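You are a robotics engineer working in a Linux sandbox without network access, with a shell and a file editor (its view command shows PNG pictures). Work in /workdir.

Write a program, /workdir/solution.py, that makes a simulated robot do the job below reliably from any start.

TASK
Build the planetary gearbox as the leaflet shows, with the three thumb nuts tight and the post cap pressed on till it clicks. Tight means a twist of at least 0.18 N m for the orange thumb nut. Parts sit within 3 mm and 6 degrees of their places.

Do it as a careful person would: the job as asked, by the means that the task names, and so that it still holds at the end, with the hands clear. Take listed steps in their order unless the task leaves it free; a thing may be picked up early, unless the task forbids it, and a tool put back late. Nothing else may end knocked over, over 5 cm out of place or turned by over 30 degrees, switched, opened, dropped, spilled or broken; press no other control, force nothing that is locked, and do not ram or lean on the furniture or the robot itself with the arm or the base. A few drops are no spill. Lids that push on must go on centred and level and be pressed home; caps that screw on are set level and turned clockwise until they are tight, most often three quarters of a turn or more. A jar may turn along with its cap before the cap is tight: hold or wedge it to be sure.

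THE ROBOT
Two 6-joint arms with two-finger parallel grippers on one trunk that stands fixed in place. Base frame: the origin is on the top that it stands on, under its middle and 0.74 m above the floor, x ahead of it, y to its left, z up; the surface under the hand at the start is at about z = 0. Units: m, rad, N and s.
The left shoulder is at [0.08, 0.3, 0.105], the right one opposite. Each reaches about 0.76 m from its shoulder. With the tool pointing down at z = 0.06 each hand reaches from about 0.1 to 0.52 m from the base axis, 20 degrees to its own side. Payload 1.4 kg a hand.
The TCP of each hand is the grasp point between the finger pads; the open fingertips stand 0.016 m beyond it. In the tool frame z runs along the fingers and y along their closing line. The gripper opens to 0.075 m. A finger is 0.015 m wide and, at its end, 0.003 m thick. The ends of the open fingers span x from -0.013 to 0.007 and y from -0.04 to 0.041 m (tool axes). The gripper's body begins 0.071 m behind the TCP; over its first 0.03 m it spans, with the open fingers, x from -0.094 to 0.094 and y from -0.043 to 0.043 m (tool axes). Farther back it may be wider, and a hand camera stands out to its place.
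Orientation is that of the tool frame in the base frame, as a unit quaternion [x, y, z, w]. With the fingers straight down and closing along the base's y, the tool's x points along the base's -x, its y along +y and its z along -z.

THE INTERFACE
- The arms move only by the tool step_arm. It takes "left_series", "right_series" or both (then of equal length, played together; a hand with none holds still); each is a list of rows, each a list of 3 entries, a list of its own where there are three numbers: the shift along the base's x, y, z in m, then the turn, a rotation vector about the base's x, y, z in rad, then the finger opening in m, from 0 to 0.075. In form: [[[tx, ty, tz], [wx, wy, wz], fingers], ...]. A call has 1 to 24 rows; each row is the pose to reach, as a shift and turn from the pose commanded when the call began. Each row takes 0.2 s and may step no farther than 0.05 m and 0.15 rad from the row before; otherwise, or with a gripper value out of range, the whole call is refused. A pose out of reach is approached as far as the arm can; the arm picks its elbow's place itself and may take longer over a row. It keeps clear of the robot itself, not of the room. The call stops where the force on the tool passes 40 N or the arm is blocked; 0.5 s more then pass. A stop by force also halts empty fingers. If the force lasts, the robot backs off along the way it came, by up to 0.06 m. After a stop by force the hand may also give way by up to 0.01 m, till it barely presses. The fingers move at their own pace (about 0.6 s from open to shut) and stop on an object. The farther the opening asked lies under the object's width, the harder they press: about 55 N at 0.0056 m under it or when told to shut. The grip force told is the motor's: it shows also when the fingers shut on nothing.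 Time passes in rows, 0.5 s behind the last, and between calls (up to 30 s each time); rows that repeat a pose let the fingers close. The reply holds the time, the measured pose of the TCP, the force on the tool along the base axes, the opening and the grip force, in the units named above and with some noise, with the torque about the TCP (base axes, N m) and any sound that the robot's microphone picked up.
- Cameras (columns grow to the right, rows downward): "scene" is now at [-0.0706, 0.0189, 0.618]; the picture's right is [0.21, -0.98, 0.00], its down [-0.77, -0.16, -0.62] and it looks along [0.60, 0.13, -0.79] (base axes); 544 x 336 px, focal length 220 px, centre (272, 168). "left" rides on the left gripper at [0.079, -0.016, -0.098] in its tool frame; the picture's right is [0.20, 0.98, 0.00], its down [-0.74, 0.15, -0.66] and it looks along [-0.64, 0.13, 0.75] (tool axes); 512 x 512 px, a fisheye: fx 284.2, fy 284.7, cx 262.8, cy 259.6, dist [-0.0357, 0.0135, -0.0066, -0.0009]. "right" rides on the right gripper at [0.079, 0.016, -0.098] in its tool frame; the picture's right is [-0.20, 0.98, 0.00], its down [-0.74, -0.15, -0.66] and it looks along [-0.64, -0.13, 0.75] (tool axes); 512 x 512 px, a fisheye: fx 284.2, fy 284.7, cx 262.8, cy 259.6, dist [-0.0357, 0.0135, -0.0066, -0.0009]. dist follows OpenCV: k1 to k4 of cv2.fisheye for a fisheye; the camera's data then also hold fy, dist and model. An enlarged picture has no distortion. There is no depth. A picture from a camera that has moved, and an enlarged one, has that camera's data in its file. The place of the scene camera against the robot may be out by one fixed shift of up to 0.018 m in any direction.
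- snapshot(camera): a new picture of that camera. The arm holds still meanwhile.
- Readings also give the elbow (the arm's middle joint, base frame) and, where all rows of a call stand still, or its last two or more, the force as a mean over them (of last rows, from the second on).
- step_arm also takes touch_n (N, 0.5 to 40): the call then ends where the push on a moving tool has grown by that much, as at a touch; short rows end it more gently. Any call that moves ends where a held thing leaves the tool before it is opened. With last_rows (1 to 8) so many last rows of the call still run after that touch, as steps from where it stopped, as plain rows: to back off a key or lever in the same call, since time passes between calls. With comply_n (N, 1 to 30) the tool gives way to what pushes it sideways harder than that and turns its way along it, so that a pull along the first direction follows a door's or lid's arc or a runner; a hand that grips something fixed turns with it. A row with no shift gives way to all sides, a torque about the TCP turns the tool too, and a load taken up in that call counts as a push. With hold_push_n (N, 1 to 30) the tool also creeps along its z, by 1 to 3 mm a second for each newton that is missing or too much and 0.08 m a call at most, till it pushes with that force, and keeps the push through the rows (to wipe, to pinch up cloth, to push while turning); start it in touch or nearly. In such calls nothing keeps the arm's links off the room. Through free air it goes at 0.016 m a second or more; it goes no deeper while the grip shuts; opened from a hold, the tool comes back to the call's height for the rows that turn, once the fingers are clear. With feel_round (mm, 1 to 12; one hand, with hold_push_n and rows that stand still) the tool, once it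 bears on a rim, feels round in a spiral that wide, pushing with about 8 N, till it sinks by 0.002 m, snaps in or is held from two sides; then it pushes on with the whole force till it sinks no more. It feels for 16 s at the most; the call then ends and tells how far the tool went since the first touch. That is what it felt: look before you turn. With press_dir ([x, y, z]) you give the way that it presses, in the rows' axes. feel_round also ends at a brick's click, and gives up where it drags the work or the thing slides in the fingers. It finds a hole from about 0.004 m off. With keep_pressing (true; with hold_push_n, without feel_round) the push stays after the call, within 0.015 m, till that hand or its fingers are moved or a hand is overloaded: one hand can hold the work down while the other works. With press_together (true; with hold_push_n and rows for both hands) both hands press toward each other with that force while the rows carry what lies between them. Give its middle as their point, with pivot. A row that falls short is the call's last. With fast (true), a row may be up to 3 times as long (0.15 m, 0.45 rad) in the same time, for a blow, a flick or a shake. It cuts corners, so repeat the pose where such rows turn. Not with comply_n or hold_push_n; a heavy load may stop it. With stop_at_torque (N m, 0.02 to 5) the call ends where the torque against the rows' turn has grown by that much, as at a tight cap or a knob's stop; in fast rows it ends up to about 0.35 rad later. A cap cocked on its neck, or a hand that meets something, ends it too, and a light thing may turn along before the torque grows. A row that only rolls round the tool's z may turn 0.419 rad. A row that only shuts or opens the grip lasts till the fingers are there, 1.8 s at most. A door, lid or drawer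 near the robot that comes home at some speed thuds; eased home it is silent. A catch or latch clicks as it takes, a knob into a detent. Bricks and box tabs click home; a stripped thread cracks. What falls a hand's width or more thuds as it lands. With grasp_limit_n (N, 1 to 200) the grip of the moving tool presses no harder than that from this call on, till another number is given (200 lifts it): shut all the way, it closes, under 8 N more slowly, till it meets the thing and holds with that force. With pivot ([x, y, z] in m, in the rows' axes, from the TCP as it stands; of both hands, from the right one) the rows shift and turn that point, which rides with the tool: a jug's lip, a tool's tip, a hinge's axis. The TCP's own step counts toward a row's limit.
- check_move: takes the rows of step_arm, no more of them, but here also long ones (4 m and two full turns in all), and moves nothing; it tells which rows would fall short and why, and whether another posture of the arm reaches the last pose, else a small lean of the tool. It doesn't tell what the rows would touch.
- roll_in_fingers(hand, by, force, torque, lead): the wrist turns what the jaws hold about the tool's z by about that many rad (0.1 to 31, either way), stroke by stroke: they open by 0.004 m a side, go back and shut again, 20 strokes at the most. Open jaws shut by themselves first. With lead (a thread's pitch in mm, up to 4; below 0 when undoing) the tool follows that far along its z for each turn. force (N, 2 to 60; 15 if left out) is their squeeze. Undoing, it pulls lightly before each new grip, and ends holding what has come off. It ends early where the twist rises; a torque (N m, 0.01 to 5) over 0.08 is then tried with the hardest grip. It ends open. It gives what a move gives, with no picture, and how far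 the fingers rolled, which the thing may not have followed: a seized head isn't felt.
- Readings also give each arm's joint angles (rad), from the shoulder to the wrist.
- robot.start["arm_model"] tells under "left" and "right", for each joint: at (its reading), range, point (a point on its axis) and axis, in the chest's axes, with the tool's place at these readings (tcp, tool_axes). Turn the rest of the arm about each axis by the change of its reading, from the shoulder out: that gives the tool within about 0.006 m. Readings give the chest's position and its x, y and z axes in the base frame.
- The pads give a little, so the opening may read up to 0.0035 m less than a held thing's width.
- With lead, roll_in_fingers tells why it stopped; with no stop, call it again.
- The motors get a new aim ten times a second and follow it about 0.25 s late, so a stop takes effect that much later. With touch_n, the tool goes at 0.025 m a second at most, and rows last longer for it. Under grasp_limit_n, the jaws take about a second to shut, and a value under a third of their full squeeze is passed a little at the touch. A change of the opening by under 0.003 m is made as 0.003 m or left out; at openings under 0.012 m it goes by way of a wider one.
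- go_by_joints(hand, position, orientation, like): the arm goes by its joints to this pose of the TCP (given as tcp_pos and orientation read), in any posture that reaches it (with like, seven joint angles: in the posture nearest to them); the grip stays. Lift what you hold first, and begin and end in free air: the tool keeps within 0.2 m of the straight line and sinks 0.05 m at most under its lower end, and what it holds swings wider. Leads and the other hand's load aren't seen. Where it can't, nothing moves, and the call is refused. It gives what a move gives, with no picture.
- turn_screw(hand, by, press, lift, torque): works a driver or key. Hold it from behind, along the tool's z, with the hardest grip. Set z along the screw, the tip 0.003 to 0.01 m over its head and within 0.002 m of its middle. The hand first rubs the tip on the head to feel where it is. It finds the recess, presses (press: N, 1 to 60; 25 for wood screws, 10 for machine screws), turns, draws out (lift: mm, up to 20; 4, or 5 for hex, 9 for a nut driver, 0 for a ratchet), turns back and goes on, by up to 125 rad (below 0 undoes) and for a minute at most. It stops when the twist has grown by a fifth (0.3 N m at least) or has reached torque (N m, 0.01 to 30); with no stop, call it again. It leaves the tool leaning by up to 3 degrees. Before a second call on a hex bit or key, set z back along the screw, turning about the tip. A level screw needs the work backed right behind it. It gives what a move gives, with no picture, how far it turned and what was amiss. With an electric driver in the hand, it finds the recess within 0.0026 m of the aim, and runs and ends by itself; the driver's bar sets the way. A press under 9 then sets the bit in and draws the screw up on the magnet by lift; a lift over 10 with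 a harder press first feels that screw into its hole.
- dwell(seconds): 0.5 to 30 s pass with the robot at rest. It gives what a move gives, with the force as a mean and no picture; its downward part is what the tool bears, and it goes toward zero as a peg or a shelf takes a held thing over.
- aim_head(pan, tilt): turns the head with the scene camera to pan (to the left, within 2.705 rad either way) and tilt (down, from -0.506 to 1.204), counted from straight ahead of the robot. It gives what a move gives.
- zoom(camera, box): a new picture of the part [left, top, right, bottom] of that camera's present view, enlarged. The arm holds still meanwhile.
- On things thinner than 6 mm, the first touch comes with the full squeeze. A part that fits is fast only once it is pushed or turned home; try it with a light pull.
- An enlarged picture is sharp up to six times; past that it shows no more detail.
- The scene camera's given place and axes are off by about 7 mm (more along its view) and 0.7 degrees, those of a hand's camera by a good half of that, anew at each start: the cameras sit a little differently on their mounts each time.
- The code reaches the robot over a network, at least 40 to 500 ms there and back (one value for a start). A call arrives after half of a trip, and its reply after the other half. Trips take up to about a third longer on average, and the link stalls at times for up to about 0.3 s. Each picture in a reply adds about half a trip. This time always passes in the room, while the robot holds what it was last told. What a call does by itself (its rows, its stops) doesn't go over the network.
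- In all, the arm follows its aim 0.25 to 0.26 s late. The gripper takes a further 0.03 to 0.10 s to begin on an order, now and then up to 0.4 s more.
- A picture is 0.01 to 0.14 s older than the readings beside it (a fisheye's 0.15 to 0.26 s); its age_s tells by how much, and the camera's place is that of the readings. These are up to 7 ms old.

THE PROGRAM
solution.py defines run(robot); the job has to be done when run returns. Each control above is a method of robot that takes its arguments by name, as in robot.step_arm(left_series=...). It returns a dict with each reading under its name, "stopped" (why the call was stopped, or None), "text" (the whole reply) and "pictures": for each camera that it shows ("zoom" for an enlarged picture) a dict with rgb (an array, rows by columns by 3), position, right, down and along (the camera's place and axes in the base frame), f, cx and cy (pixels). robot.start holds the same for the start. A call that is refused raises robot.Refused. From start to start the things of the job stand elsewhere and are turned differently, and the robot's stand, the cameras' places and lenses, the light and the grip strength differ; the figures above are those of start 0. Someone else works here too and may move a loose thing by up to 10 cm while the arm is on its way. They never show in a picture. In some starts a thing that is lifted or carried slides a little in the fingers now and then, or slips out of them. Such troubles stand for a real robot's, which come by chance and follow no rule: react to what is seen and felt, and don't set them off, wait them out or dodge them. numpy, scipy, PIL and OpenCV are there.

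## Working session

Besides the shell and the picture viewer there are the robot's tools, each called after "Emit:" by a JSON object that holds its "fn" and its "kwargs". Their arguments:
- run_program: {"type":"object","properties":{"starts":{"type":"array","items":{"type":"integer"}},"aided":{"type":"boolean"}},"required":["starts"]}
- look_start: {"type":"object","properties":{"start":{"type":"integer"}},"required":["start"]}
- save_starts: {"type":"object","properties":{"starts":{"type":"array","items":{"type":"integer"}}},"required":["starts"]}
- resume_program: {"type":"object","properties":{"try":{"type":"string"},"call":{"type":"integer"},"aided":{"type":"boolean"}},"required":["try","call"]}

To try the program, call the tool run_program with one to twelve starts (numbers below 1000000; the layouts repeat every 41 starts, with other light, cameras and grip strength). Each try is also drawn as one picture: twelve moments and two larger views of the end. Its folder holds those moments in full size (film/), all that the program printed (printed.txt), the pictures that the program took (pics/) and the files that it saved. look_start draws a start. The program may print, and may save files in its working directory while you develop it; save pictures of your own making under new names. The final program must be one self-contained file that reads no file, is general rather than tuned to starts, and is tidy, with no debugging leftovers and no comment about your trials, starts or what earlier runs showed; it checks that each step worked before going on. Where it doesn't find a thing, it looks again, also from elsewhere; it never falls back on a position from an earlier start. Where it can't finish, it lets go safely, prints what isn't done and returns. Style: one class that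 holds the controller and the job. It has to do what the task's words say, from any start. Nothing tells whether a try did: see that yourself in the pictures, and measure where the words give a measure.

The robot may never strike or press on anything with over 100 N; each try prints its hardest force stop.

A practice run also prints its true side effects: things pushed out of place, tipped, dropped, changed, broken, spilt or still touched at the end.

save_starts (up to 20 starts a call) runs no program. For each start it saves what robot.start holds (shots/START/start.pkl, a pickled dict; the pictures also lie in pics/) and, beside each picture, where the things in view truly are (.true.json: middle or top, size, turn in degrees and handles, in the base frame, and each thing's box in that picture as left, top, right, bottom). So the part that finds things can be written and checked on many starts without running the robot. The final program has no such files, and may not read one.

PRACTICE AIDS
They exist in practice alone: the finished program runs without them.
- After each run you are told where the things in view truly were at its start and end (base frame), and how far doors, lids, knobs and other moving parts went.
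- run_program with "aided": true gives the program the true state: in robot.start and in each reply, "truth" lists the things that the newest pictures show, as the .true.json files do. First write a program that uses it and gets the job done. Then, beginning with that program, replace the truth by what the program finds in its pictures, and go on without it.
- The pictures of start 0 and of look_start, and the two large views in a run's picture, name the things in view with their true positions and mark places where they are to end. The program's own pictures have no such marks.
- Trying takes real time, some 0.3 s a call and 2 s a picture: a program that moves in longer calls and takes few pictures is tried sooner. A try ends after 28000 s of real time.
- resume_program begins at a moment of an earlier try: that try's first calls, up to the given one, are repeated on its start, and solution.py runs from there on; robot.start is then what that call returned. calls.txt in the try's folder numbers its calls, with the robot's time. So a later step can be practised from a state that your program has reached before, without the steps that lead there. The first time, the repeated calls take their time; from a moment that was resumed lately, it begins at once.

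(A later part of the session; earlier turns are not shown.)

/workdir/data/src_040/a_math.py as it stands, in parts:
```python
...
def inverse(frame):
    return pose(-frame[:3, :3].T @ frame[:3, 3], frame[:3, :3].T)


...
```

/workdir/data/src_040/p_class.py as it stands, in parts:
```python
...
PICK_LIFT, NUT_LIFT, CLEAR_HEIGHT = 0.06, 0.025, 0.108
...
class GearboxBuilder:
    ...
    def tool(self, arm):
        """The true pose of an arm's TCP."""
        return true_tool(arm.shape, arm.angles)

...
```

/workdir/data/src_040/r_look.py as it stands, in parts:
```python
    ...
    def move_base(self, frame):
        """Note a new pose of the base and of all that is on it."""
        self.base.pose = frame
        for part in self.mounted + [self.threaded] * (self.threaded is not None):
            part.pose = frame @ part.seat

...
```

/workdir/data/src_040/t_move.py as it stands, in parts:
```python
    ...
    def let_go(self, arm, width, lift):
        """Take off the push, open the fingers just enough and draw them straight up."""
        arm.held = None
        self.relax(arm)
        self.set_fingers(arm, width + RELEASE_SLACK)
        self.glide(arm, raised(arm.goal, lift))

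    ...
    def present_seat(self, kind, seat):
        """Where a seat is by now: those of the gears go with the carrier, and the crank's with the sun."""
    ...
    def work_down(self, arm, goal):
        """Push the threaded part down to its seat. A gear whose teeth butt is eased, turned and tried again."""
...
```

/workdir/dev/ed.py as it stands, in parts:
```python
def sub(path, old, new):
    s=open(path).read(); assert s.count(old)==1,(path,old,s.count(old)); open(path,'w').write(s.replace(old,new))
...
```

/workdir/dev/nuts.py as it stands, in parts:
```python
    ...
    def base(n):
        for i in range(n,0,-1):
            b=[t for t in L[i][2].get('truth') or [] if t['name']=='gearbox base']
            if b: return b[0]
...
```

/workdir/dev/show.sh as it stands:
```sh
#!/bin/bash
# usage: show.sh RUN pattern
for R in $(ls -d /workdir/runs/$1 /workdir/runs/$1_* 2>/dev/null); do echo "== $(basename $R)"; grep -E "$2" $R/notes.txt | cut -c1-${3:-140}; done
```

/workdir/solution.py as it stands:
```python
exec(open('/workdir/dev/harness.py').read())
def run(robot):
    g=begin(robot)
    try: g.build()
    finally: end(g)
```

```bash
cd /workdir; cat src/v_job.py; cat src/u_fix.py
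```

```text
    # ------------------------------------------------------------ the job

    def hover_over(self, kind, frame):
        """Bring a hand over a place on the base, as if to take a part from there. Returns the arm and the grip."""
        land = relief(self.bodies(self.threaded) + [(kind.model, frame)], frame[:3, 3], 0.2, MM)
        lift = max(CLEAR_HEIGHT - frame[2, 3], 0.02)
        options = [(self.strain(arm, frame @ grip.tool, grip.width + REGRIP_SLACK, land, lift, MM) + grip.cost
                    + self.parked(arm), arm, grip) for arm in self.ready_arms() for grip in kind.grips]
        strain, arm, grip = min(options, key=lambda option: option[0])
        if strain == np.inf:
            raise Setback('no hand reaches the place of the %s' % kind.name)
        self.spoilt.append(frame @ grip.tool)
        self.travel(arm, self.posture(arm, raised(frame @ grip.tool, lift)))
        return arm, grip

    def look_at_pin(self, arm, kind, seat, entry):
        """The likeliest pose on the base of a part that is on its pin, and how well the picture confirms it."""
        self.set_fingers(arm, OPEN)
        self.rest()
        base, wide = self.measure_base(arm)
        best, play = (None, -1.0), 3 if kind.name == 'crank' else 1
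        doubt = (0.0005 * play, 0.0005 * play, 0.004, 0.02 * play, 0.02 * play, 0.1)
        for heights in (np.unique([0, kind.standoff]), np.arange(0, entry - seat[2, 3], 0.007)):
            view = self.view(arm, apply(base @ seat, (kind.height / 2 + np.mean(heights)) * UP),
                             max(0.04, kind.radius + 0.015) + np.ptp(heights) / 3)
            if kind.name == 'planet':
                self.measure_swing(arm, [wide, view], base, 'carrier')
            others = self.blockers(arm, self.threaded)
            for height, lean in product(heights, kind.leans):
                trials = [base @ raised(self.present_seat(kind, seat), height) @ trial @ lean for trial in kind.trials]
                _, frame = slide(view, kind.model, trials, others, 0.004, np.array([UP, 0.2 * view.frame[:3, 0]]))
                fit = fit_pose([view], kind.model, frame, doubt, others, (8, 5, 3, 2, 2))
                best = max(best, fit, key=lambda option: option[1])
            self.note('on pin', kind.name, view, *best, others, difference(best[0], base @ seat))
            if best[1] > 0.5:
                break
        return inverse(base) @ best[0], best[1]

    def find_on_pin(self, kind, seat, entry):
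        """Look from above for a part on its pin, in doubt from several sides. Returns it, or None."""
        above = raised(self.base.pose @ seat, CLEAR_HEIGHT - seat[2, 3] + 0.02)
        looks = [self.look_at_pin(arm, kind, seat, entry) for arm in self.ready_arms()
                 if apart(self.tool(arm), above) < kind.radius + 0.02]
        while len(looks) < 2 + (self.lost_at is None) and not any(confirmed > 0.5 for _, confirmed in looks):
            looks.append(self.look_at_pin(self.hover_over(kind, self.base.pose @ seat)[0], kind, seat, entry))
        frame, confirmed = max(looks, key=lambda look: look[1])
        if confirmed < (0.36 if self.lost_at is None else 0.48):
            return None
        return SimpleNamespace(kind=kind, pose=self.base.pose @ frame, seat=frame, in_hand=None)

    def insist(self, kind, done):
        """Search until done() holds, twice over if need be."""
        if not (self.search(done, self.lost_at) or self.search(done)):
            raise Failure('the %s is not to be found' % kind.name)

    def fetch(self, kind, seat):
        """Pick up a part so that it can go to its seat. Returns the arm and the part's pose on the base."""
        for _ in range(8):
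            self.insist(kind, lambda: any(part.kind is kind for part in self.loose))
            part = min((part for part in self.loose if part.kind is kind),
                       key=lambda part: apart(part.pose, self.base.pose) - tilt_of(part.pose))
            part, arm, grip, goal = self.plan_move(part, self.base.pose @ seat)
            if arm.tint is None:
                self.prepare(arm)
                continue
            self.pick(arm, part, grip)
            if goal is not None and goal[2, 3] > MM:
                return arm, inverse(self.base.pose) @ goal
            self.put_down(arm, self.resting_place(arm) if goal is None else goal)
        raise Setback('the %s could not be taken in a good grip' % kind.name)

    def press_home(self, part, seat):
        """Take hold of a part that is on its pin, and bring it down and round to its place."""
        seat = copy_like(part.kind, self.present_seat(part.kind, seat), part.seat)
        part.seat = upright(*part.seat[:3, 3], yaw_of(part.seat))
        self.move_base(self.base.pose)
        arm, grip = self.hover_over(part.kind, part.pose)
        self.take_hold(arm, part, grip, REGRIP_SLACK)
        self.threaded = None
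        self.leave_on_pin(arm, self.base.pose @ upright(*seat[:3, 3], yaw_of(part.seat)) @ inverse(part.in_hand), seat)

    def back_off(self):
        """After a setback: draw the hand up, find the base if it is gone, and stand what is held on the table."""
        working = [arm for arm in self.ready_arms() if not self.parked(arm)]
        for arm in working:
            if arm.held is None and arm.opening == 0:
                self.set_fingers(arm, min(arm.width + RELEASE_SLACK, OPEN))
            near = self.base is None or apart(self.tool(arm), self.base.pose) < 0.18
            with suppress(Setback):
                self.glide(arm, raised(self.tool(arm), max(0.01, (0.135 if near else 0.07) - self.tool(arm)[2, 3])))
        self.search(lambda: self.base is not None, self.lost_at)
        for arm in working:
            if arm.held is not None:
                self.put_down(arm, self.resting_place(arm))
            self.set_fingers(arm, OPEN)
            self.rest()
            self.look_round(arm, self.tool(arm)[:3, 3] * (1, 1, 0), 0.2)
        self.insist(self.kinds['base'], lambda: self.base is not None)

    def count_as_mounted(self, part, seat):
        """From now on the part goes with the base, and its colours are among the base's."""
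        part.seat = upright(*self.present_seat(part.kind, seat)[:3, 3], yaw_of(part.seat))
        self.mounted.append(part)
        self.move_base(self.base.pose)
        self.base.kind.colours = self.base.kind.colours + part.kind.colours
        self.threaded = self.lost_at = None

    def mount(self, name, place, height, entry):
        """One step of the leaflet, until the part is seen at its seat and is fast where it has to be."""
        kind, seat, entry = self.kinds[name], upright(*np.multiply(place, MM), height * MM), entry * MM
        self.spoilt, self.strokes, self.clicks = [], [], 0
        upset = touched = tightened = False
        retouches = 0
        for _ in range(20):
            try:
                if upset:
                    self.back_off()
                    upset = False
                if touched and (self.threaded is not None or self.lacking(kind) > 0):
                    self.threaded = self.find_on_pin(kind, seat, entry)
                    self.insist(kind, lambda: self.lacking(kind) <= 0)
                part = self.threaded
                if part is None:
                    arm, goal = self.fetch(kind, seat)
                    touched = True
                    self.insert(arm, goal, entry)
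                    continue
                rise = part.seat[2, 3] - seat[2, 3] - SHOULDER * np.sin(tilt_of(part.seat)) - 2 * MM
                askew = name in DRIVERS and abs(wrapped(yaw_of(part.seat), kind.period)) > 0.065
                flaw = 'is turned from its place' if askew else name == 'cap' and not self.clicks and 'has not clicked'
                if rise > kind.standoff or (flaw and retouches < 2):
                    retouches += 1
                    self.press_home(part, seat)
                elif name == 'nut' and (rise > 0 or not tightened):
                    self.tighten(part)
                    tightened = True
                else:
                    if flaw:
                        print('The %s is on its seat, but it %s.' % (name, flaw))
                    return self.count_as_mounted(part, seat)
            except Setback as setback:
                print('Setback: %s.' % setback)
                self.note('SETBACK', setback)
                upset, kind.rests = True, kind.rests[:1] + kind.falls
        raise Failure('the %s could not be mounted' % name)

    def survey(self):
        """Find the mat, measure the left arm on it and look for all the parts."""
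        self.find_mat()
        self.prepare(self.arms['left'])
        self.search(lambda: all(self.lacking(kind) <= 0 for kind in self.kinds.values()))
        self.insist(self.kinds['base'], lambda: self.base is not None)

    def build(self):
        """The whole job. The hands end parked, and what is not done is printed."""
        try:
            self.survey()
            for step in STEPS:
                self.mount(*step)
            print('The gearbox is built.')
        except (Setback, Failure) as failure:
            left = ', '.join(step[0] for step in STEPS[len(self.mounted):])
            print('Stopped because %s. Not done: %s.' % (failure, left))
            if self.ready_arms():
                with suppress(Setback, Failure):
                    self.back_off()
        for arm in self.ready_arms():
            with suppress(Setback):
                self.park(arm)

    # ------------------------------------------------------------ the nuts

    def stroke_plan(self, nut):
        """The arm, the grip and the first and last heading of the longest clockwise stroke that there is at a nut."""
        land, best = relief(self.bodies(), nut[:3, 3], 0.2, MM), (0.3, None)
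        headings = np.arange(72) * FULL / 36
        for arm, tilt in product(self.ready_arms(), TILTS[:5]):
            grip, first, roll = make_grip((0, 0), 0, 25.5, 5, 0, tilt), None, 0
            tools = [nut @ upright(0, 0, 0, heading) @ grip.tool for heading in headings[:36]]
            free = [self.strain(arm, tool, grip.width + STROKE_SLACK, land, NUT_LIFT, 3 * MM) < np.inf
                    for tool in tools]
            for heading, tool, can in zip(headings, tools * 2, free * 2):
                if not can:
                    first = None
                    continue
                if first is None or abs(self.posture(arm, tool)[5] - roll) > 1:
                    first = heading
                roll = self.posture(arm, tool)[5]
                merit = (heading - first) * (1 - 0.8 * tilt) * (0.8 if self.parked(arm) else 1)
                best = max(best, (merit, (arm, grip, heading, first)), key=lambda option: option[0])
        if best[1] is None:
            raise Setback('no hand can turn at the nut')
        return best[1]

    def wind(self, arm, nut, grip, first, last, pace):
        """Turn the hand about a nut's axis from one heading to another. Returns the twist that it then exerts."""
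        def posture_at(share):
            return self.posture(arm, nut @ upright(0, 0, 0, first + share * (last - first)) @ grip.tool)

        return self.follow(arm, self.paced(arm, posture_at, pace))[arm.side + '_moment'][2]

    def grip_nut(self, arm, part, grip, heading):
        """Look where the nut is by now, and shut the fingers on it. Returns its pose at its seat."""
        self.rest()
        base, _ = self.measure_base(arm)
        nut = upright(*apply(base, part.seat[:3, 3])[:2], NUT_SEAT)
        for _ in range(4):
            self.creep(arm, nut @ upright(0, 0, 0, heading) @ grip.tool, 0.7)
            if apart(self.tool(arm), arm.goal) < 1.3 * MM:
                break
        self.note('at nut', difference(self.tool(arm), arm.goal))
        self.allow_for_sag(arm)
        self.set_fingers(arm, 0.0)
        if abs(arm.width - grip.width) > 0.005:
            raise Setback('the nut is not on its stud')
        return nut

    def turn_nut(self, arm, nut, grip, first, last):
        """One stroke: at one go while much of the thread is left, then in steps that get small as the twist rises.

        Returns the heading at which the stroke ended, and whether the nut is tight."""
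        heading = first
        while heading > last + 0.05:
            twists = np.array([twist for _, twist in self.strokes])
            twists -= np.clip(np.median(twists[:10]), 0.02, 0.1)
            wound = np.cumsum([step for step, _ in self.strokes])
            if np.sum(twists[-3:] > TIGHT_TWIST) >= 2 or twists[-6:].mean() > 0.75 * TIGHT_TWIST:
                return heading, True
            step = 0.1 if np.any(twists[wound > wound[-1] - 0.45] > SEAT_TWIST) else 0.4
            step = min(max(step, FULL * (THREAD / PITCH - 1) - wound[-1]), heading - last)
            self.strokes.append([step, 0.05])
            self.strokes[-1][1] = self.wind(arm, nut, grip, heading, heading - step, min(5 * step, WIND_PACE))
            self.note('turn', wound[-1], step, self.strokes[-1][1], difference(self.tool(arm), arm.goal))
            heading -= step
        return heading, False

    def tighten(self, part):
        """Run a nut down its thread stroke by stroke, until it is tight."""
        nut = upright(*part.pose[:2, 3], NUT_SEAT)
        arm, grip, first, last = self.stroke_plan(nut)
        self.note('stroke', arm.side, first, last, grip.cost)
        tool = nut @ upright(0, 0, 0, first) @ grip.tool
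        self.travel(arm, self.posture(arm, raised(tool, NUT_LIFT)))
        self.set_fingers(arm, grip.width + STROKE_SLACK)
        self.glide(arm, tool)
        self.strokes += [[0.0, 0.05]] * 3
        for _ in range(int(1.5 * FULL * THREAD / PITCH / (first - last)) + 2):
            nut = self.grip_nut(arm, part, grip, first)
            heading, tight = self.turn_nut(arm, nut, grip, first, last)
            self.set_fingers(arm, grip.width + STROKE_SLACK)
            self.wind(arm, nut, grip, heading, first, WIND_PACE)
            if tight:
                return self.glide(arm, raised(arm.goal, NUT_LIFT))
        raise Setback('the nut does not get tight')
```

```bash
cd /workdir; grep -n "def measure_base" -A45 src/*.py; grep -n "falls" src/*.py; dev/show.sh 040 'SETBACK|jam' | head -60
```

```text
src/t_move.py:72:    def measure_base(self, arm):
src/t_move.py-73-        """Refine the base's pose; if it has slid, search more widely. Returns the pose as seen here, and the view."""
src/t_move.py-74-        base, doubt = self.base, (0.004, 0.004, 0.0005, 0.002, 0.002, 0.03)
src/t_move.py-75-        view = self.view(arm, apply(base.pose, (0, 0, 0.04)), 0.1)
src/t_move.py-76-        model, others = base.kind.model, self.blockers(arm, base)
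src/t_move.py-77-        frame, confirmed = fit_pose([view], model, base.pose, doubt, others)
src/t_move.py-78-        guide = next((part for part in self.mounted if part.kind.name == 'cover'), base)
src/t_move.py-79-        for reach in (0.008, 0.025):
src/t_move.py-80-            if confirmed > 0.55:
src/t_move.py-81-                break
src/t_move.py-82-            trial, hiding = guide.pose, self.blockers(arm, guide)
src/t_move.py-83-            for span in (reach, 0.004):
src/t_move.py-84-                trials = [trial @ upright(0, 0, 0, yaw) for yaw in np.linspace(-12, 12, 17) * span]
src/t_move.py-85-                _, trial = slide(view, guide.kind.model, trials, hiding, span)
src/t_move.py-86-            trial, _ = fit_pose([view], guide.kind.model, trial, doubt, hiding)
src/t_move.py-87-            fit = fit_pose([view], model, trial @ inverse(guide.pose) @ base.pose, doubt, others)
src/t_move.py-88-            frame, confirmed = fit if fit[1] > confirmed + 0.02 else (frame, confirmed)
src/t_move.py-89-        self.note('base', 'base', view, frame, confirmed, others, difference(frame, base.pose))
src/t_move.py-90-        if confirmed < 0.33:
src/t_move.py-91-            self.lost_at, self.base = base.pose[:3, 3], None
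src/t_move.py-92-            raise Setback('the base is not where it was')
src/t_move.py-93-        self.move_base(upright(*frame[:2, 3], 0, yaw_of(frame)))
src/t_move.py-94-        return frame, view
src/t_move.py-95-
src/t_move.py-96-    def line_up(self, arm, seat, entry):
src/t_move.py-97-        """Measure the held part and its pin in one picture. Returns the tool's pose that seats the part."""
src/t_move.py-98-        part = arm.held
src/t_move.py-99-        self.rest()
src/t_move.py-100-        base, wide = self.measure_base(arm)
src/t_move.py-101-        tip = apply(base @ seat, (entry - seat[2, 3]) * UP)
src/t_move.py-102-        view = self.view(arm, (tip + apply(self.tool(arm) @ part.in_hand, part.kind.height / 2 * UP)) / 2,
src/t_move.py-103-                         max(0.04, part.kind.radius + 0.015))
src/t_move.py-104-        self.measure_held(arm, view)
src/t_move.py-105-        others = self.blockers(arm, self.base)
src/t_move.py-106-        fine, _ = fit_pose([view], self.base.kind.model, base, (0.0005, 0.0005, 0, 0, 0, 0.002), others, (5, 3, 2, 2))
src/t_move.py-107-        self.note('fine', 'base', view, fine, _, others, difference(fine, base))
src/t_move.py-108-        if part.kind.name == 'planet':
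src/t_move.py-109-            self.measure_swing(arm, [wide, view], fine, 'carrier')
src/t_move.py-110-        elif part.kind.name == 'crank' and (self.tool(arm) @ part.in_hand)[2, 3] > entry + 0.02:
src/t_move.py-111-            self.measure_swing(arm, [wide, view], fine, 'sun')
src/t_move.py-112-        seat = copy_like(part.kind, self.present_seat(part.kind, seat), inverse(fine) @ self.tool(arm) @ part.in_hand)
src/t_move.py-113-        return fine @ seat @ inverse(part.in_hand)
src/t_move.py-114-
src/t_move.py-115-    def present_seat(self, kind, seat):
src/t_move.py-116-        """Where a seat is by now: those of the gears go with the carrier, and the crank's with the sun."""
src/t_move.py-117-        if kind.name == 'planet':
src/i_kinds.py:121:            rests=[np.eye(4)], falls=[fallen_pose(model, *way) for way in FALLEN.get(name, ())])
src/s_plan.py:18:        shortfalls = np.clip([1 - room / (least + 3 * MM), 1 - outer / 0.035, 0.5 - own / 0.07, 1 - joints / 0.2], 0, 1)
src/s_plan.py:19:        strain = 2.5 * np.sum(shortfalls ** 2) + 0.15 * abs(postures[0][5]) + 0.4 * abs(postures[0][4]) + 2 * tried
src/v_job.py:145:                upset, kind.rests = True, kind.rests[:1] + kind.falls
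== 040_start287
732 jam -0.00228
999 jam -0.0002999
1087 SETBACK the base is not where it was
1097 SETBACK no hand can take the nut to its place
1101 SETBACK no hand can take the nut to its place
1105 SETBACK no hand can take the nut to its place
== 040_start288
147 jam -0.00236
165 jam -0.002552
245 SETBACK the carrier is not where it was
594 SETBACK the planet slipped out of the fingers
1705 jam -0.001567
1735 jam -0.001658
1748 jam -0.0008279
1761 jam -0.001223
== 040_start290
== 040_start292
663 jam -0.0008722
1035 jam -0.0009597
1408 jam -0.0004136
== 040_start294
2002 SETBACK the crank is not where it was
== 040_start302
218 SETBACK the bearing slipped out of the fingers
322 SETBACK the carrier slipped out of the fingers
== 040_start303
70 SETBACK the bearing is not where it was
== 040_start305
137 jam -0.002586
806 jam -0.001496
819 jam -0.000982
832 jam -0.0004838
845 jam -0.0004474
858 jam -0.0005022
871 jam -0.0005722
872 SETBACK the nut does not go onto its pin
1646 jam 1.762e-06
1659 jam -0.0005143
```

```bash
cd /workdir; cat src/t_move.py | sed -n 1,71p; sed -n 115,330p src/t_move.py
```

```text
    # ------------------------------------------------------------ picking and placing

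    def pick(self, arm, part, grip):
        """Take a part and lift it."""
        kind, planned = part.kind, part.pose
        self.spoilt.append(planned @ grip.tool)
        self.travel(arm, self.posture(arm, raised(planned @ grip.tool, PICK_LIFT)))
        self.set_fingers(arm, OPEN)
        self.rest()
        there = self.confirm(arm, part)
        self.look_round(arm, planned[:3, 3], 0.18)
        if not there or np.linalg.norm(difference(part.pose, planned) * (1, 1, 1, 0.03, 0.03, 0.03)) > 0.005:
            self.spoilt.pop()
            raise Setback('the %s is not where it was' % kind.name)
        try:
            self.take_hold(arm, part, grip, PICK_SLACK)
        finally:
            self.forget(part)
        self.lost_at = None
        self.glide(arm, raised(arm.goal, PICK_LIFT))

    def take_hold(self, arm, part, grip, slack):
        """Come straight down round a part and shut the fingers on it."""
        kind, tool, opening = part.kind, part.pose @ grip.tool, opening_for(grip, slack)
        land = relief(self.bodies() + self.fixtures(), tool[:3, 3], 0.2, MM)
        if self.strain(arm, tool, opening, land, 0, slack / 8) == np.inf:
            raise Setback('there is no room for the fingers at the %s' % kind.name)
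        self.set_fingers(arm, opening)
        self.glide(arm, raised(tool, kind.height + 0.008))
        self.glide(arm, raised(tool, 0.009))
        for height in (0.006, 0.003, 0.001, 0):
            self.creep(arm, raised(tool, height), 0.8)
        self.note('at pick', kind.name, difference(self.tool(arm), tool))
        self.set_fingers(arm, 0.0)
        self.note('width', kind.name, arm.width - grip.width)
        if not -0.005 < arm.width - grip.width < 0.002:
            self.let_go(arm, grip.width + slack - RELEASE_SLACK, PICK_LIFT)
            raise Setback('the grip on the %s failed' % kind.name)
        part.in_hand = inverse(self.tool(arm)) @ part.pose
        part.in_hand[1, 3] = inverse(grip.tool)[1, 3] + grip.aside
        arm.held = part

    def let_go(self, arm, width, lift):
        """Take off the push, open the fingers just enough and draw them straight up."""
        arm.held = None
        self.relax(arm)
        self.set_fingers(arm, width + RELEASE_SLACK)
        self.glide(arm, raised(arm.goal, lift))

    def measure_held(self, arm, view):
        """Refine how the held part sits in the fingers; if it has slid, search more widely."""
        part, tool = arm.held, self.tool(arm)
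        model, others = part.kind.model, self.blockers(arm, part)
        prior, pinch = tool @ part.in_hand, tool @ pose((0, 0, 0.012))
        frame, confirmed = fit_pose([view], model, prior, (0.002, 0.002, 0.001, 0.05, 0.05, 0.05), others)
        sight = unit(apply(prior, part.kind.middle) - view.frame[:3, 3])
        right = unit(np.cross(view.frame[:3, 1], sight))
        for lean in (0, 0.04, -0.04, 0.08, -0.08, 0.13, -0.13, 0.19, -0.19, 0.26, -0.26):
            if confirmed > (0.52 if lean else 0.65):
                break
            trials = [pinch @ pose(rotation=turn((0, lean, yaw))) @ inverse(pinch) @ prior
                      for yaw in np.linspace(-0.14, 0.14, 9)]
            _, trial = slide(view, model, trials, others, 0.008, np.array([right, np.cross(sight, right)]))
            fit = fit_pose([view], model, trial, (0.003, 0.003, 0.002, 0.08, 0.08, 0.08), others, prior=prior)
            frame, confirmed = fit if fit[1] > confirmed + 0.01 else (frame, confirmed)
        self.note('held', part.kind.name, view, frame, confirmed, others, difference(frame, prior))
        if confirmed < 0.35:
            raise Setback('the %s is not in the fingers as it was' % part.kind.name)
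        part.in_hand = inverse(tool) @ frame

    def present_seat(self, kind, seat):
        """Where a seat is by now: those of the gears go with the carrier, and the crank's with the sun."""
        if kind.name == 'planet':
            swing = self.swing_of('carrier')
            return upright(0, 0, 0, swing) @ seat @ upright(0, 0, 0, -3 * swing)
        if kind.name == 'sun':
            return seat @ upright(0, 0, 0, 4 * self.swing_of('carrier'))
        return seat @ upright(0, 0, 0, self.swing_of('sun')) if kind.name == 'crank' else seat

    def mounted_part(self, name):
        return next(part for part in self.mounted if part.kind.name == name)

    def swing_of(self, name):
        """How far a mounted part that can turn on the post is turned from its place."""
        part = self.mounted_part(name)
        return wrapped(yaw_of(part.seat), part.kind.period)

    def set_swing(self, name, swing):
        """Note that a part has turned on the post, and with the carrier its planets."""
        change = swing - self.swing_of(name)
        for part in self.mounted:
            if part.kind.name == name:
                part.seat = upright(0, 0, 0, change) @ part.seat
            elif (name, part.kind.name) == ('carrier', 'planet'):
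                part.seat = upright(0, 0, 0, change) @ part.seat @ upright(0, 0, 0, -3 * change)
        self.move_base(self.base.pose)

    def measure_swing(self, arm, views, base, name):
        """Refine how far a mounted part is turned on the post; in doubt it has stayed as it was."""
        part = self.mounted_part(name)
        others, doubt, yaws = self.blockers(arm, part), (0.0004, 0.0004, 0, 0, 0, 0.05), (0, 0.08, -0.08, 0.18, -0.18)
        fits = [fit_pose(views, part.kind.model, base @ part.seat @ upright(0, 0, 0, yaw), doubt, others)
                for yaw in yaws]
        frame, confirmed = fits[np.argmax([fit[1] - 0.3 * abs(yaw) for fit, yaw in zip(fits, yaws)])]
        self.note('swing', name, views[0], frame, confirmed, others, difference(frame, base @ part.seat))
        if confirmed > 0.3:
            self.set_swing(name, wrapped(yaw_of(inverse(base) @ frame), part.kind.period))

    def height_over(self, arm, goal):
        """How much higher the held part is than it would be with the tool at the goal."""
        point = arm.held.in_hand[:3, 3]
        return (apply(self.tool(arm), point) - apply(goal, point))[2]

    def turned_goal(self, arm, goal, yaw):
        """The tool's pose that turns the held part by so much about its own axis."""
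        return goal @ arm.held.in_hand @ upright(0, 0, 0, yaw) @ inverse(arm.held.in_hand)

    def lower(self, arm, goal, bottom, stride, push, level=0.0):
        """Sink the held part to a height over the goal with no more than that push. Tells whether it got there."""
        height, force, clicks = (arm.goal[:3, 3] - goal[:3, 3])[2], 0, self.clicks
        snaps = arm.held.kind.name == 'cap'
        while self.height_over(arm, goal) > bottom + 0.8 * MM and not (snaps and self.clicks > clicks):
            lag = self.height_over(arm, arm.goal)
            if (force > push - 2 and lag > 0.6 * push / STIFFNESS) or lag > 1.8 * push / STIFFNESS:
                return False
            left = (push - force) / STIFFNESS + MM if lag > MM else stride
            height -= max(min(stride, left, self.height_over(arm, goal) - bottom), MM)
            force = self.creep(arm, raised(goal, height), level, 0.5 * (lag < 0.8 * MM))[arm.side + '_wrist_force'][2]
            self.note('lower', self.height_over(arm, goal), difference(self.tool(arm) @ pose(arm.held.in_hand[:3, 3]), arm.goal @ pose(arm.held.in_hand[:3, 3])), force, self.clicks)
        return True

    def thread_on(self, arm, goal, seat, entry):
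        """Hover just over the pin, look again and come down. Returns the newest goal and whether the pin is in."""
        kind, rise, point = arm.held.kind, entry - seat[2, 3], pose(arm.held.in_hand[:3, 3])
        self.glide(arm, raised(goal, rise + 0.011), 0.2)
        for height in (7, 4.5, 3.5):
            self.creep(arm, raised(goal, rise + height * MM), 0.8)
        for _ in range(4):
            goal = self.line_up(arm, seat, entry)
            miss = difference(self.tool(arm) @ point, goal @ point)
            self.note('seen', self.height_over(arm, goal) - rise, miss)
            if np.linalg.norm(miss[:2]) + kind.wide * kind.radius * abs(miss[5]) < 1.4 * MM:
                break
            for _ in range(2):
                self.creep(arm, raised(goal, rise + 0.003), 0.8)
        for height, level, down in ((2.2, 0.8, 0.8), (0.7, 0.6, 0), (-1.3, 0, 0), (-3.3, 0, 0), (-5, 0, 0)):
            self.creep(arm, raised(goal, rise + height * MM), level, down)
            self.note('feel', height, self.height_over(arm, goal) - rise, difference(self.tool(arm) @ point, arm.goal @ point))
            if self.height_over(arm, goal) + 0.25 * max(self.height_over(arm, arm.goal), 0) < rise - 2 * MM:
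                return goal, True
        return goal, False

    def work_down(self, arm, goal):
        """Push the threaded part down to its seat. A gear whose teeth butt is eased, turned and tried again."""
        kind = arm.held.kind
        push, bottom = (FIRM_PUSH, -9 * MM) if kind.pressed else (LIGHT_PUSH, kind.standoff - 3 * MM)
        for yaw in (0, 0.13, -0.13, 0.26, -0.26) if kind.name in GEARS else (0,):
            aim = self.turned_goal(arm, goal, yaw)
            if yaw:
                self.note('twist', yaw)
                height = self.height_over(arm, goal) + 1.5 * MM
                self.creep(arm, raised(arm.goal, height - (arm.goal[2, 3] - goal[2, 3])))
                self.creep(arm, raised(aim, height))
            if self.lower(arm, aim, 0.004 if kind.pressed else 0.018, 7 * MM, push):
                self.lower(arm, aim, bottom, 3 * MM, push)
            if self.height_over(arm, goal) < 11 * MM:
                break

    def turn_back(self, arm, goal):
        """Turn the seated sun or crank, and with it the whole train of gears, to where the leaflet shows it."""
        yaw = wrapped(yaw_of(inverse(self.base.pose) @ self.tool(arm) @ arm.held.in_hand), arm.held.kind.period)
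        self.note('turn back', yaw)
        if abs(yaw) > 0.03 and self.height_over(arm, goal) < 4 * MM:
            self.relax(arm)
            self.glide(arm, self.turned_goal(arm, raised(arm.goal, 1.5 * MM), -yaw), 0.3)

    def leave_on_pin(self, arm, goal, seat):
        """Bring the threaded part down as far as it goes, and let go of it."""
        kind = arm.held.kind
        with suppress(Setback):
            self.work_down(arm, goal)
            if kind.name in DRIVERS:
                self.turn_back(arm, goal)
        height = seat[2, 3] + arm.goal[2, 3] - goal[2, 3]
        self.let_go(arm, arm.width + 0.0015, max(0.02, CLEAR_HEIGHT - kind.standoff - height))

    def insert(self, arm, seat, entry):
        """Thread the held part onto its pin and leave it at its seat."""
        part, rise = arm.held, entry - seat[2, 3]
        goal = self.base.pose @ self.present_seat(part.kind, seat) @ inverse(part.in_hand)
        self.spoilt.append(goal)
        self.travel(arm, self.posture(arm, raised(goal, CLEAR_HEIGHT - seat[2, 3])))
        goal = self.line_up(arm, seat, entry)
        self.glide(arm, raised(goal, self.height_over(arm, goal) - 0.003))
        for _ in range(6):
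            goal, threaded = self.thread_on(arm, goal, seat, entry)
            if threaded and (part.kind.pressed or self.lower(arm, goal, rise - 4.5 * MM, 2 * MM, LIGHT_PUSH)):
                return self.leave_on_pin(arm, goal, seat)
            self.note('jam', self.height_over(arm, goal) - rise)
            self.glide(arm, raised(goal, rise + 0.014), 0.15)
        raise Setback('the %s does not go onto its pin' % part.kind.name)

    def put_down(self, arm, frame):
        """Stand the held part on the table. One that is let go at a slant has to be looked for again."""
        part = arm.held
        self.travel(arm, self.posture(arm, raised(frame @ inverse(part.in_hand), PICK_LIFT)))
        self.rest()
        with suppress(Setback):
            self.measure_held(arm, self.view(arm, apply(self.tool(arm) @ part.in_hand, part.kind.height / 2 * UP),
                                             max(0.04, part.kind.radius + 0.015)))
        goal = frame @ inverse(part.in_hand)
        goal = raised(goal, max(0, -apply(goal, hand_points(self.gripper, arm.width))[:, 2].min()))
        self.glide(arm, raised(goal, 0.008))
        self.lower(arm, goal, -3 * MM, 2 * MM, 5, 0.6)
        part.pose = frame
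        self.loose.append(part)
        if tilt_of(frame) > 0.05:
            self.forget(part)
        self.let_go(arm, arm.width + 0.004, PICK_LIFT)
```

```bash
cd /workdir; python - <<'EOF'
exec(open('dev/ed.py').read())
sub('src/t_move.py', """        self.let_go(arm, arm.width + 0.0015, max(0.02, CLEAR_HEIGHT - kind.standoff - height))
""", """        self.threaded = SimpleNamespace(kind=kind, pose=None, seat=self.present_seat(kind, seat), in_hand=None)
        self.move_base(self.base.pose)
        self.let_go(arm, arm.width + 0.0015, max(0.02, CLEAR_HEIGHT - kind.standoff - height))
""")
EOF
grep -n "threaded" src/*.py; grep -n "def bodies" -A8 src/*.py; grep -n "def glide" -A25 src/*.py
```

```text
src/p_class.py:45:        self.mat = self.base = self.grid_shift = self.lost_at = self.threaded = None
src/q_travel.py:12:        parts = self.loose + ([] if self.base is None else [self.base, *self.mounted, self.threaded])
src/r_look.py:54:        known = [self.base, *self.mounted, self.threaded, *self.loose, *[arm.held for arm in self.arms.values()]]
src/r_look.py:103:        for part in self.mounted + [self.threaded] * (self.threaded is not None):
src/s_plan.py:41:        land, known = relief(self.bodies(self.threaded), seats[0][:3, 3], 0.2, MM), {}
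src/t_move.py:198:        """Push the threaded part down to its seat. A gear whose teeth butt is eased, turned and tried again."""
src/t_move.py:222:        """Bring the threaded part down as far as it goes, and let go of it."""
src/t_move.py:229:        self.threaded = SimpleNamespace(kind=kind, pose=None, seat=self.present_seat(kind, seat), in_hand=None)
src/t_move.py:242:            goal, threaded = self.thread_on(arm, goal, seat, entry)
src/t_move.py:243:            if threaded and (part.kind.pressed or self.lower(arm, goal, rise - 4.5 * MM, 2 * MM, LIGHT_PUSH)):
src/v_job.py:6:        land = relief(self.bodies(self.threaded) + [(kind.model, frame)], frame[:3, 3], 0.2, MM)
src/v_job.py:29:            others = self.blockers(arm, self.threaded)
src/v_job.py:80:        self.threaded = None
src/v_job.py:107:        self.threaded = self.lost_at = None
src/v_job.py:120:                if touched and (self.threaded is not None or self.lacking(kind) > 0):
src/v_job.py:121:                    self.threaded = self.find_on_pin(kind, seat, entry)
src/v_job.py:123:                part = self.threaded
src/q_travel.py:10:    def bodies(self, without=None):
src/q_travel.py-11-        """Models and poses of the known things on the table."""
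src/q_travel.py-12-        parts = self.loose + ([] if self.base is None else [self.base, *self.mounted, self.threaded])
src/q_travel.py-13-        return [(part.kind.model, part.pose) for part in parts if part is not None and part is not without]
src/q_travel.py-14-
src/q_travel.py-15-    def gaps(self, arm, angles, load=np.zeros((0, 4))):
src/q_travel.py-16-        """About how far an arm in a posture is from the leaflet and the wall, and from the robot's own body."""
src/q_travel.py-17-        upper, fore, hand = arm_balls(arm.shape, angles)
src/q_travel.py-18-        hand = np.r_[hand, load]
src/p_class.py:132:    def glide(self, arm, goal, pace=0.25):
src/p_class.py-133-        """Move the tool along a straight line."""
src/p_class.py-134-        begin = self.tool(arm)
src/p_class.py-135-        step = difference(goal, begin)
src/p_class.py-136-        return self.follow(arm, self.paced(arm, lambda share: self.posture(arm, nudged(begin, share * step)), pace))
src/p_class.py-137-
src/p_class.py-138-    def creep(self, arm, goal, level=0.0, down=None):
src/p_class.py-139-        """One short step that also makes up for a share of the last step's level and vertical miss at the held part."""
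src/p_class.py-140-        point = np.zeros(3) if arm.held is None else arm.held.in_hand[:3, 3]
src/p_class.py-141-        wide = arm.held is not None and arm.held.kind.wide
src/p_class.py-142-        joints, ways = [0, 1, 2, 5][:3 + wide], arm.ways.copy()
src/p_class.py-143-        miss = difference(arm.goal @ pose(point), self.tool(arm) @ pose(point))
src/p_class.py-144-        miss *= (level, level, level if down is None else down, 0, 0, level)
src/p_class.py-145-        miss = np.clip(miss, -MOST_MISS, MOST_MISS)
src/p_class.py-146-        step = self.posture(arm, goal) - self.posture(arm, arm.goal)
src/p_class.py-147-        step[joints] += np.linalg.solve(jacobian(arm.shape, arm.angles, point)[np.ix_(joints, joints)], miss[joints])
src/p_class.py-148-        ways[joints] = np.where(np.abs(step) > 0.0006, np.sign(step), ways)[joints]
src/p_class.py-149-        begin = arm.aim + (ways - arm.ways) * 0.4 * JOINT_PLAY
src/p_class.py-150-        arm.goal, arm.ways = goal, ways
src/p_class.py-151-        count = max(2, int(np.abs(step).max() / 0.012) + 1)
src/p_class.py-152-        return self.command(arm, begin + np.outer(np.arange(1, count + 1) / count, step))
src/p_class.py-153-
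src/p_class.py-154-    def relax(self, arm):
src/p_class.py-155-        """Take all push and twist off the hand."""
src/p_class.py-156-        arm.goal = self.tool(arm)
src/p_class.py-157-        self.command(arm, [arm.angles])
```

```bash
cd /workdir; python - <<'EOF'
exec(open('dev/ed.py').read())
sub('src/t_move.py', """        self.threaded = SimpleNamespace(kind=kind, pose=None, seat=self.present_seat(kind, seat), in_hand=None)
        self.move_base(self.base.pose)
""", """        part.pose = self.tool(arm) @ part.in_hand
        part.seat, self.threaded = inverse(self.base.pose) @ part.pose, part
""")
sub('src/t_move.py', """        kind = arm.held.kind
        with suppress(Setback):
            self.work_down(arm, goal)""", """        part, kind = arm.held, arm.held.kind
        with suppress(Setback):
            self.work_down(arm, goal)""")
EOF
sed -n 219,235p src/t_move.py; sed -n 1,131p src/p_class.py
```

```text
            self.glide(arm, self.turned_goal(arm, raised(arm.goal, 1.5 * MM), -yaw), 0.3)

    def leave_on_pin(self, arm, goal, seat):
        """Bring the threaded part down as far as it goes, and let go of it."""
        part, kind = arm.held, arm.held.kind
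        with suppress(Setback):
            self.work_down(arm, goal)
            if kind.name in DRIVERS:
                self.turn_back(arm, goal)
        height = seat[2, 3] + arm.goal[2, 3] - goal[2, 3]
        part.pose = self.tool(arm) @ part.in_hand
        part.seat, self.threaded = inverse(self.base.pose) @ part.pose, part
        self.let_go(arm, arm.width + 0.0015, max(0.02, CLEAR_HEIGHT - kind.standoff - height))

    def insert(self, arm, seat, entry):
        """Thread the held part onto its pin and leave it at its seat."""
        part, rise = arm.held, entry - seat[2, 3]


# ---------------------------------------------------------------- the controller and the job

PICK_LIFT, NUT_LIFT, CLEAR_HEIGHT = 0.06, 0.025, 0.108
GUARD_ZONE = 0.05  # Nearer to its own body than this, the robot is asked before it is sent there.
AWKWARD, RELAY_STRAIN = 3.5, 2.0  # The strain from which a regrip is considered, and that of the regrip itself.
LIGHT_PUSH, FIRM_PUSH = 9, 33
SEAT_TWIST, TIGHT_TWIST, WIND_PACE = 0.08, 0.28, 1.2


def hurdle(arm):
    """What speaks against an arm: that it has yet to be measured, and that the work lies more to the left."""
    return 1.5 * (arm.tint is None) + 0.3 * (arm.side == 'right')


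class Setback(Exception):
    """A move or a step did not go as planned."""


class Failure(Exception):
    """The job cannot go on."""


class GearboxBuilder:
    """Measures the arms and the parts, then puts the gearbox together in the leaflet's order."""

    def __init__(self, robot):
        self.robot = robot
        self.arms = {}
        for side in ('left', 'right'):
            nominal = arm_geometry(robot.start, side)
            angles = backward(nominal, read_pose(robot.start, side))
            self.arms[side] = SimpleNamespace(
                side=side, nominal=nominal, shape=corrected(nominal, np.zeros(len(ERROR_DOUBT))), angles=angles,
                aim=angles.copy(), goal=None, ways=np.zeros(6), opening=OPEN, width=OPEN, held=None, tint=None,
                blank=robot.start['pictures'][side])
            self.arms[side].parked_balls = np.concatenate(arm_balls(self.arms[side].shape, PARKED))
        self.gripper, self.kinds = make_gripper(), make_kinds()
        self.plate = make_model([prism(boxed(-40, 40, -105, 105), 0, 12)], cell=2.0, spacing=5)
        self.flange = make_model([rod(60, 0, 30)], cell=2.0, spacing=5)
        self.other_kit = make_model([prism(boxed(-340, 0, -200, -80), 0, 36),
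                                     prism(boxed(-340, 0, -400, -200), 0, 100)], cell=2.0, spacing=20)
        self.random = np.random.default_rng(1)
        self.mat = self.base = self.grid_shift = self.lost_at = self.threaded = None
        self.loose, self.mounted, self.spoilt, self.strokes = [], [], [], []
        self.clicks = 0

    # ------------------------------------------------------------ moving an arm

    def ask(self, name, **arguments):
        """Call one of the robot's controls and take in its readings."""
        try:
            reply = getattr(self.robot, name)(**arguments)
        except self.robot.Refused as refusal:
            raise Setback('%s was refused: %s' % (name, refusal))
        self.clicks += bool(re.search('heard:.*(click|snap)', reply['text']))
        for side, arm in self.arms.items():
            if side + '_tcp_pos' in reply:
                angles = backward(arm.nominal, read_pose(reply, side))
                arm.angles = arm.angles if angles is None else angles
                arm.width = reply[side + '_width']
        return reply

    def tool(self, arm):
        """The true pose of an arm's TCP."""
        return true_tool(arm.shape, arm.angles)

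    def posture(self, arm, tool):
        """The joint readings that go with a true pose of the TCP."""
        angles = angles_for(arm.shape, tool, 0.0)
        if angles is None:
            raise Setback('a pose is out of reach')
        return angles

    def series(self, arm, aims, opening):
        """Commanded joint angles as rows, whose turns run on past a half turn."""
        begin = forward(arm.nominal, arm.aim)
        steps = np.array([difference(forward(arm.nominal, aim), begin) for aim in aims])
        for before, rotation in zip(steps[:, 3:], steps[1:, 3:]):
            if np.linalg.norm(rotation - before) > np.pi:
                rotation -= FULL * unit(rotation)
        return {arm.side + '_series': [[step[:3], step[3:], float(opening)] for step in steps.tolist()]}

    def command(self, arm, aims):
        """Play a series of commanded joint angles. Returns the last reply."""
        for first in range(0, len(aims), 24):
            reply = self.ask('step_arm', **self.series(arm, aims[first:first + 24], arm.opening))
            arm.aim = aims[first:first + 24][-1]
            halted = reply['stopped'] or ('as far as the arm can' in reply['text'] and 'a pose was out of reach')
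            if halted:
                arm.aim, arm.goal = arm.angles.copy(), self.tool(arm)
            if arm.held is not None and (arm.width < 0.004 or 'left the tool' in str(halted)):
                name, self.lost_at, arm.held = arm.held.kind.name, apply(self.tool(arm), arm.held.in_hand[:3, 3]), None
                raise Setback('the %s slipped out of the fingers' % name)
            if halted:
                raise Setback('%s arm: %s' % (arm.side, halted))
        return reply

    def follow(self, arm, path):
        """Run the joints through a series of readings, leading each by its friction."""
        lead, anchor, aims = arm.aim - arm.angles, arm.angles, []
        for angles, onward in zip(path, [*path[1:], path[-1]]):
            way = np.sign(onward - anchor) * (np.abs(onward - anchor) > 0.0004)
            lead = np.where(way == 0, lead, way * np.clip(way * lead, JOINT_PLAY, 1.5 * JOINT_PLAY))
            anchor = np.where(way == 0, anchor, onward)
            aims.append(angles + lead)
        arm.goal, arm.ways = true_tool(arm.shape, path[-1]), np.sign(lead)
        return self.command(arm, aims)

    def paced(self, arm, posture_at, pace=1.0):
        """Readings along a path, a function of 0 to 1, spaced as rows that start and end gently."""
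        shares = np.linspace(0, 1, 41)
        tools = [forward(arm.nominal, posture_at(share)) for share in shares]
        steps = np.array([difference(*pair) for pair in zip(tools[1:], tools)])
        lengths = np.maximum(np.linalg.norm(steps[:, :3], axis=1) / 0.04, np.linalg.norm(steps[:, 3:], axis=1) / 0.115)
        covered = np.r_[0, np.cumsum(lengths / pace + 1e-6)]
        count = int(np.ceil(covered[-1])) + 2
        speeds = np.minimum(np.minimum(np.arange(count) + 1, count - np.arange(count)), 3.0)
        marks = np.r_[0, np.cumsum(speeds)] / speeds.sum() * covered[-1]
        return [posture_at(share) for share in np.interp(marks, covered, shares)]

    def swing(self, arm, *corners):
        """Move the joints evenly from posture to posture, in free air."""
        self.follow(arm, self.paced(arm, along_path([arm.angles, *corners])))
        self.allow_for_sag(arm)

    def allow_for_sag(self, arm):
        """In free air, a lag beyond friction is the arm's sag; later commands carry it along."""
        arm.aim = arm.angles + np.clip(arm.aim - arm.angles, -2.2 * JOINT_PLAY, 2.2 * JOINT_PLAY)
```

```bash
cd /workdir; python dev/build.py; wc solution.py; python -m pyflakes solution.py 2>&1 | head; python -c "import ast;ast.parse(open('solution.py').read())"; grep -n "open(\|pickle\|truth\|note(" solution.py | head; mkdir -p data/src_041; cp src/*.py data/src_041/; cp solution.py data/final_041.py; sed -n 1,60p solution.py; tail -20 solution.py
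```

```text
2134 lines; longest 120 ; over 120: 0
  2134  14212 116258 solution.py
python3.13: No module named pyflakes
"""Builds the planetary gearbox as its leaflet shows.

The grid of the cutting mat serves to measure how each arm and its camera truly stand. The parts are found by their
colours and measured by fitting models of them to the hand cameras' pictures. Each part is then lined up with its pin
in one picture, lowered under a limited push and looked at on its seat before the next one is fetched.
"""

import re
from contextlib import suppress
from itertools import product
from types import SimpleNamespace

import cv2
import numpy as np
from scipy.optimize import least_squares
from scipy.spatial.transform import Rotation

MM, FULL = 0.001, 2 * np.pi
UP = np.array([0.0, 0.0, 1.0])


# ---------------------------------------------------------------- poses and cameras

def turn(vector):
    """Rotation matrix of a rotation vector."""
    return cv2.Rodrigues(np.asarray(vector, float).reshape(3, 1))[0]


def turn_vector(matrix):
    return Rotation.from_matrix(matrix[:3, :3]).as_rotvec()


def pose(position=(0, 0, 0), rotation=None):
    result = np.eye(4)
    result[:3, 3] = position
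    if rotation is not None:
        result[:3, :3] = rotation
    return result


def upright(x, y, z=0.0, yaw=0.0):
    return pose((x, y, z), turn((0, 0, yaw)))


def inverse(frame):
    return pose(-frame[:3, :3].T @ frame[:3, 3], frame[:3, :3].T)


def apply(frame, points):
    return np.asarray(points) @ frame[:3, :3].T + frame[:3, 3]


def nudged(frame, step):
    """The frame shifted by step[:3] and turned about its own origin by step[3:], in outer axes."""
    return pose(frame[:3, 3] + step[:3], turn(step[3:]) @ frame[:3, :3])


def spun(frame, yaw):
    """The frame turned about the upright through its origin."""
    return nudged(frame, np.r_[0, 0, 0, 0, 0, yaw])
    def build(self):
        """The whole job. The hands end parked, and what is not done is printed."""
        try:
            self.survey()
            for step in STEPS:
                self.mount(*step)
            print('The gearbox is built.')
        except (Setback, Failure) as failure:
            left = ', '.join(step[0] for step in STEPS[len(self.mounted):])
            print('Stopped because %s. Not done: %s.' % (failure, left))
            if self.ready_arms():
                with suppress(Setback, Failure):
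                    self.back_off()
        for arm in self.ready_arms():
            with suppress(Setback):
                self.park(arm)


def run(robot):
    GearboxBuilder(robot).build()
```

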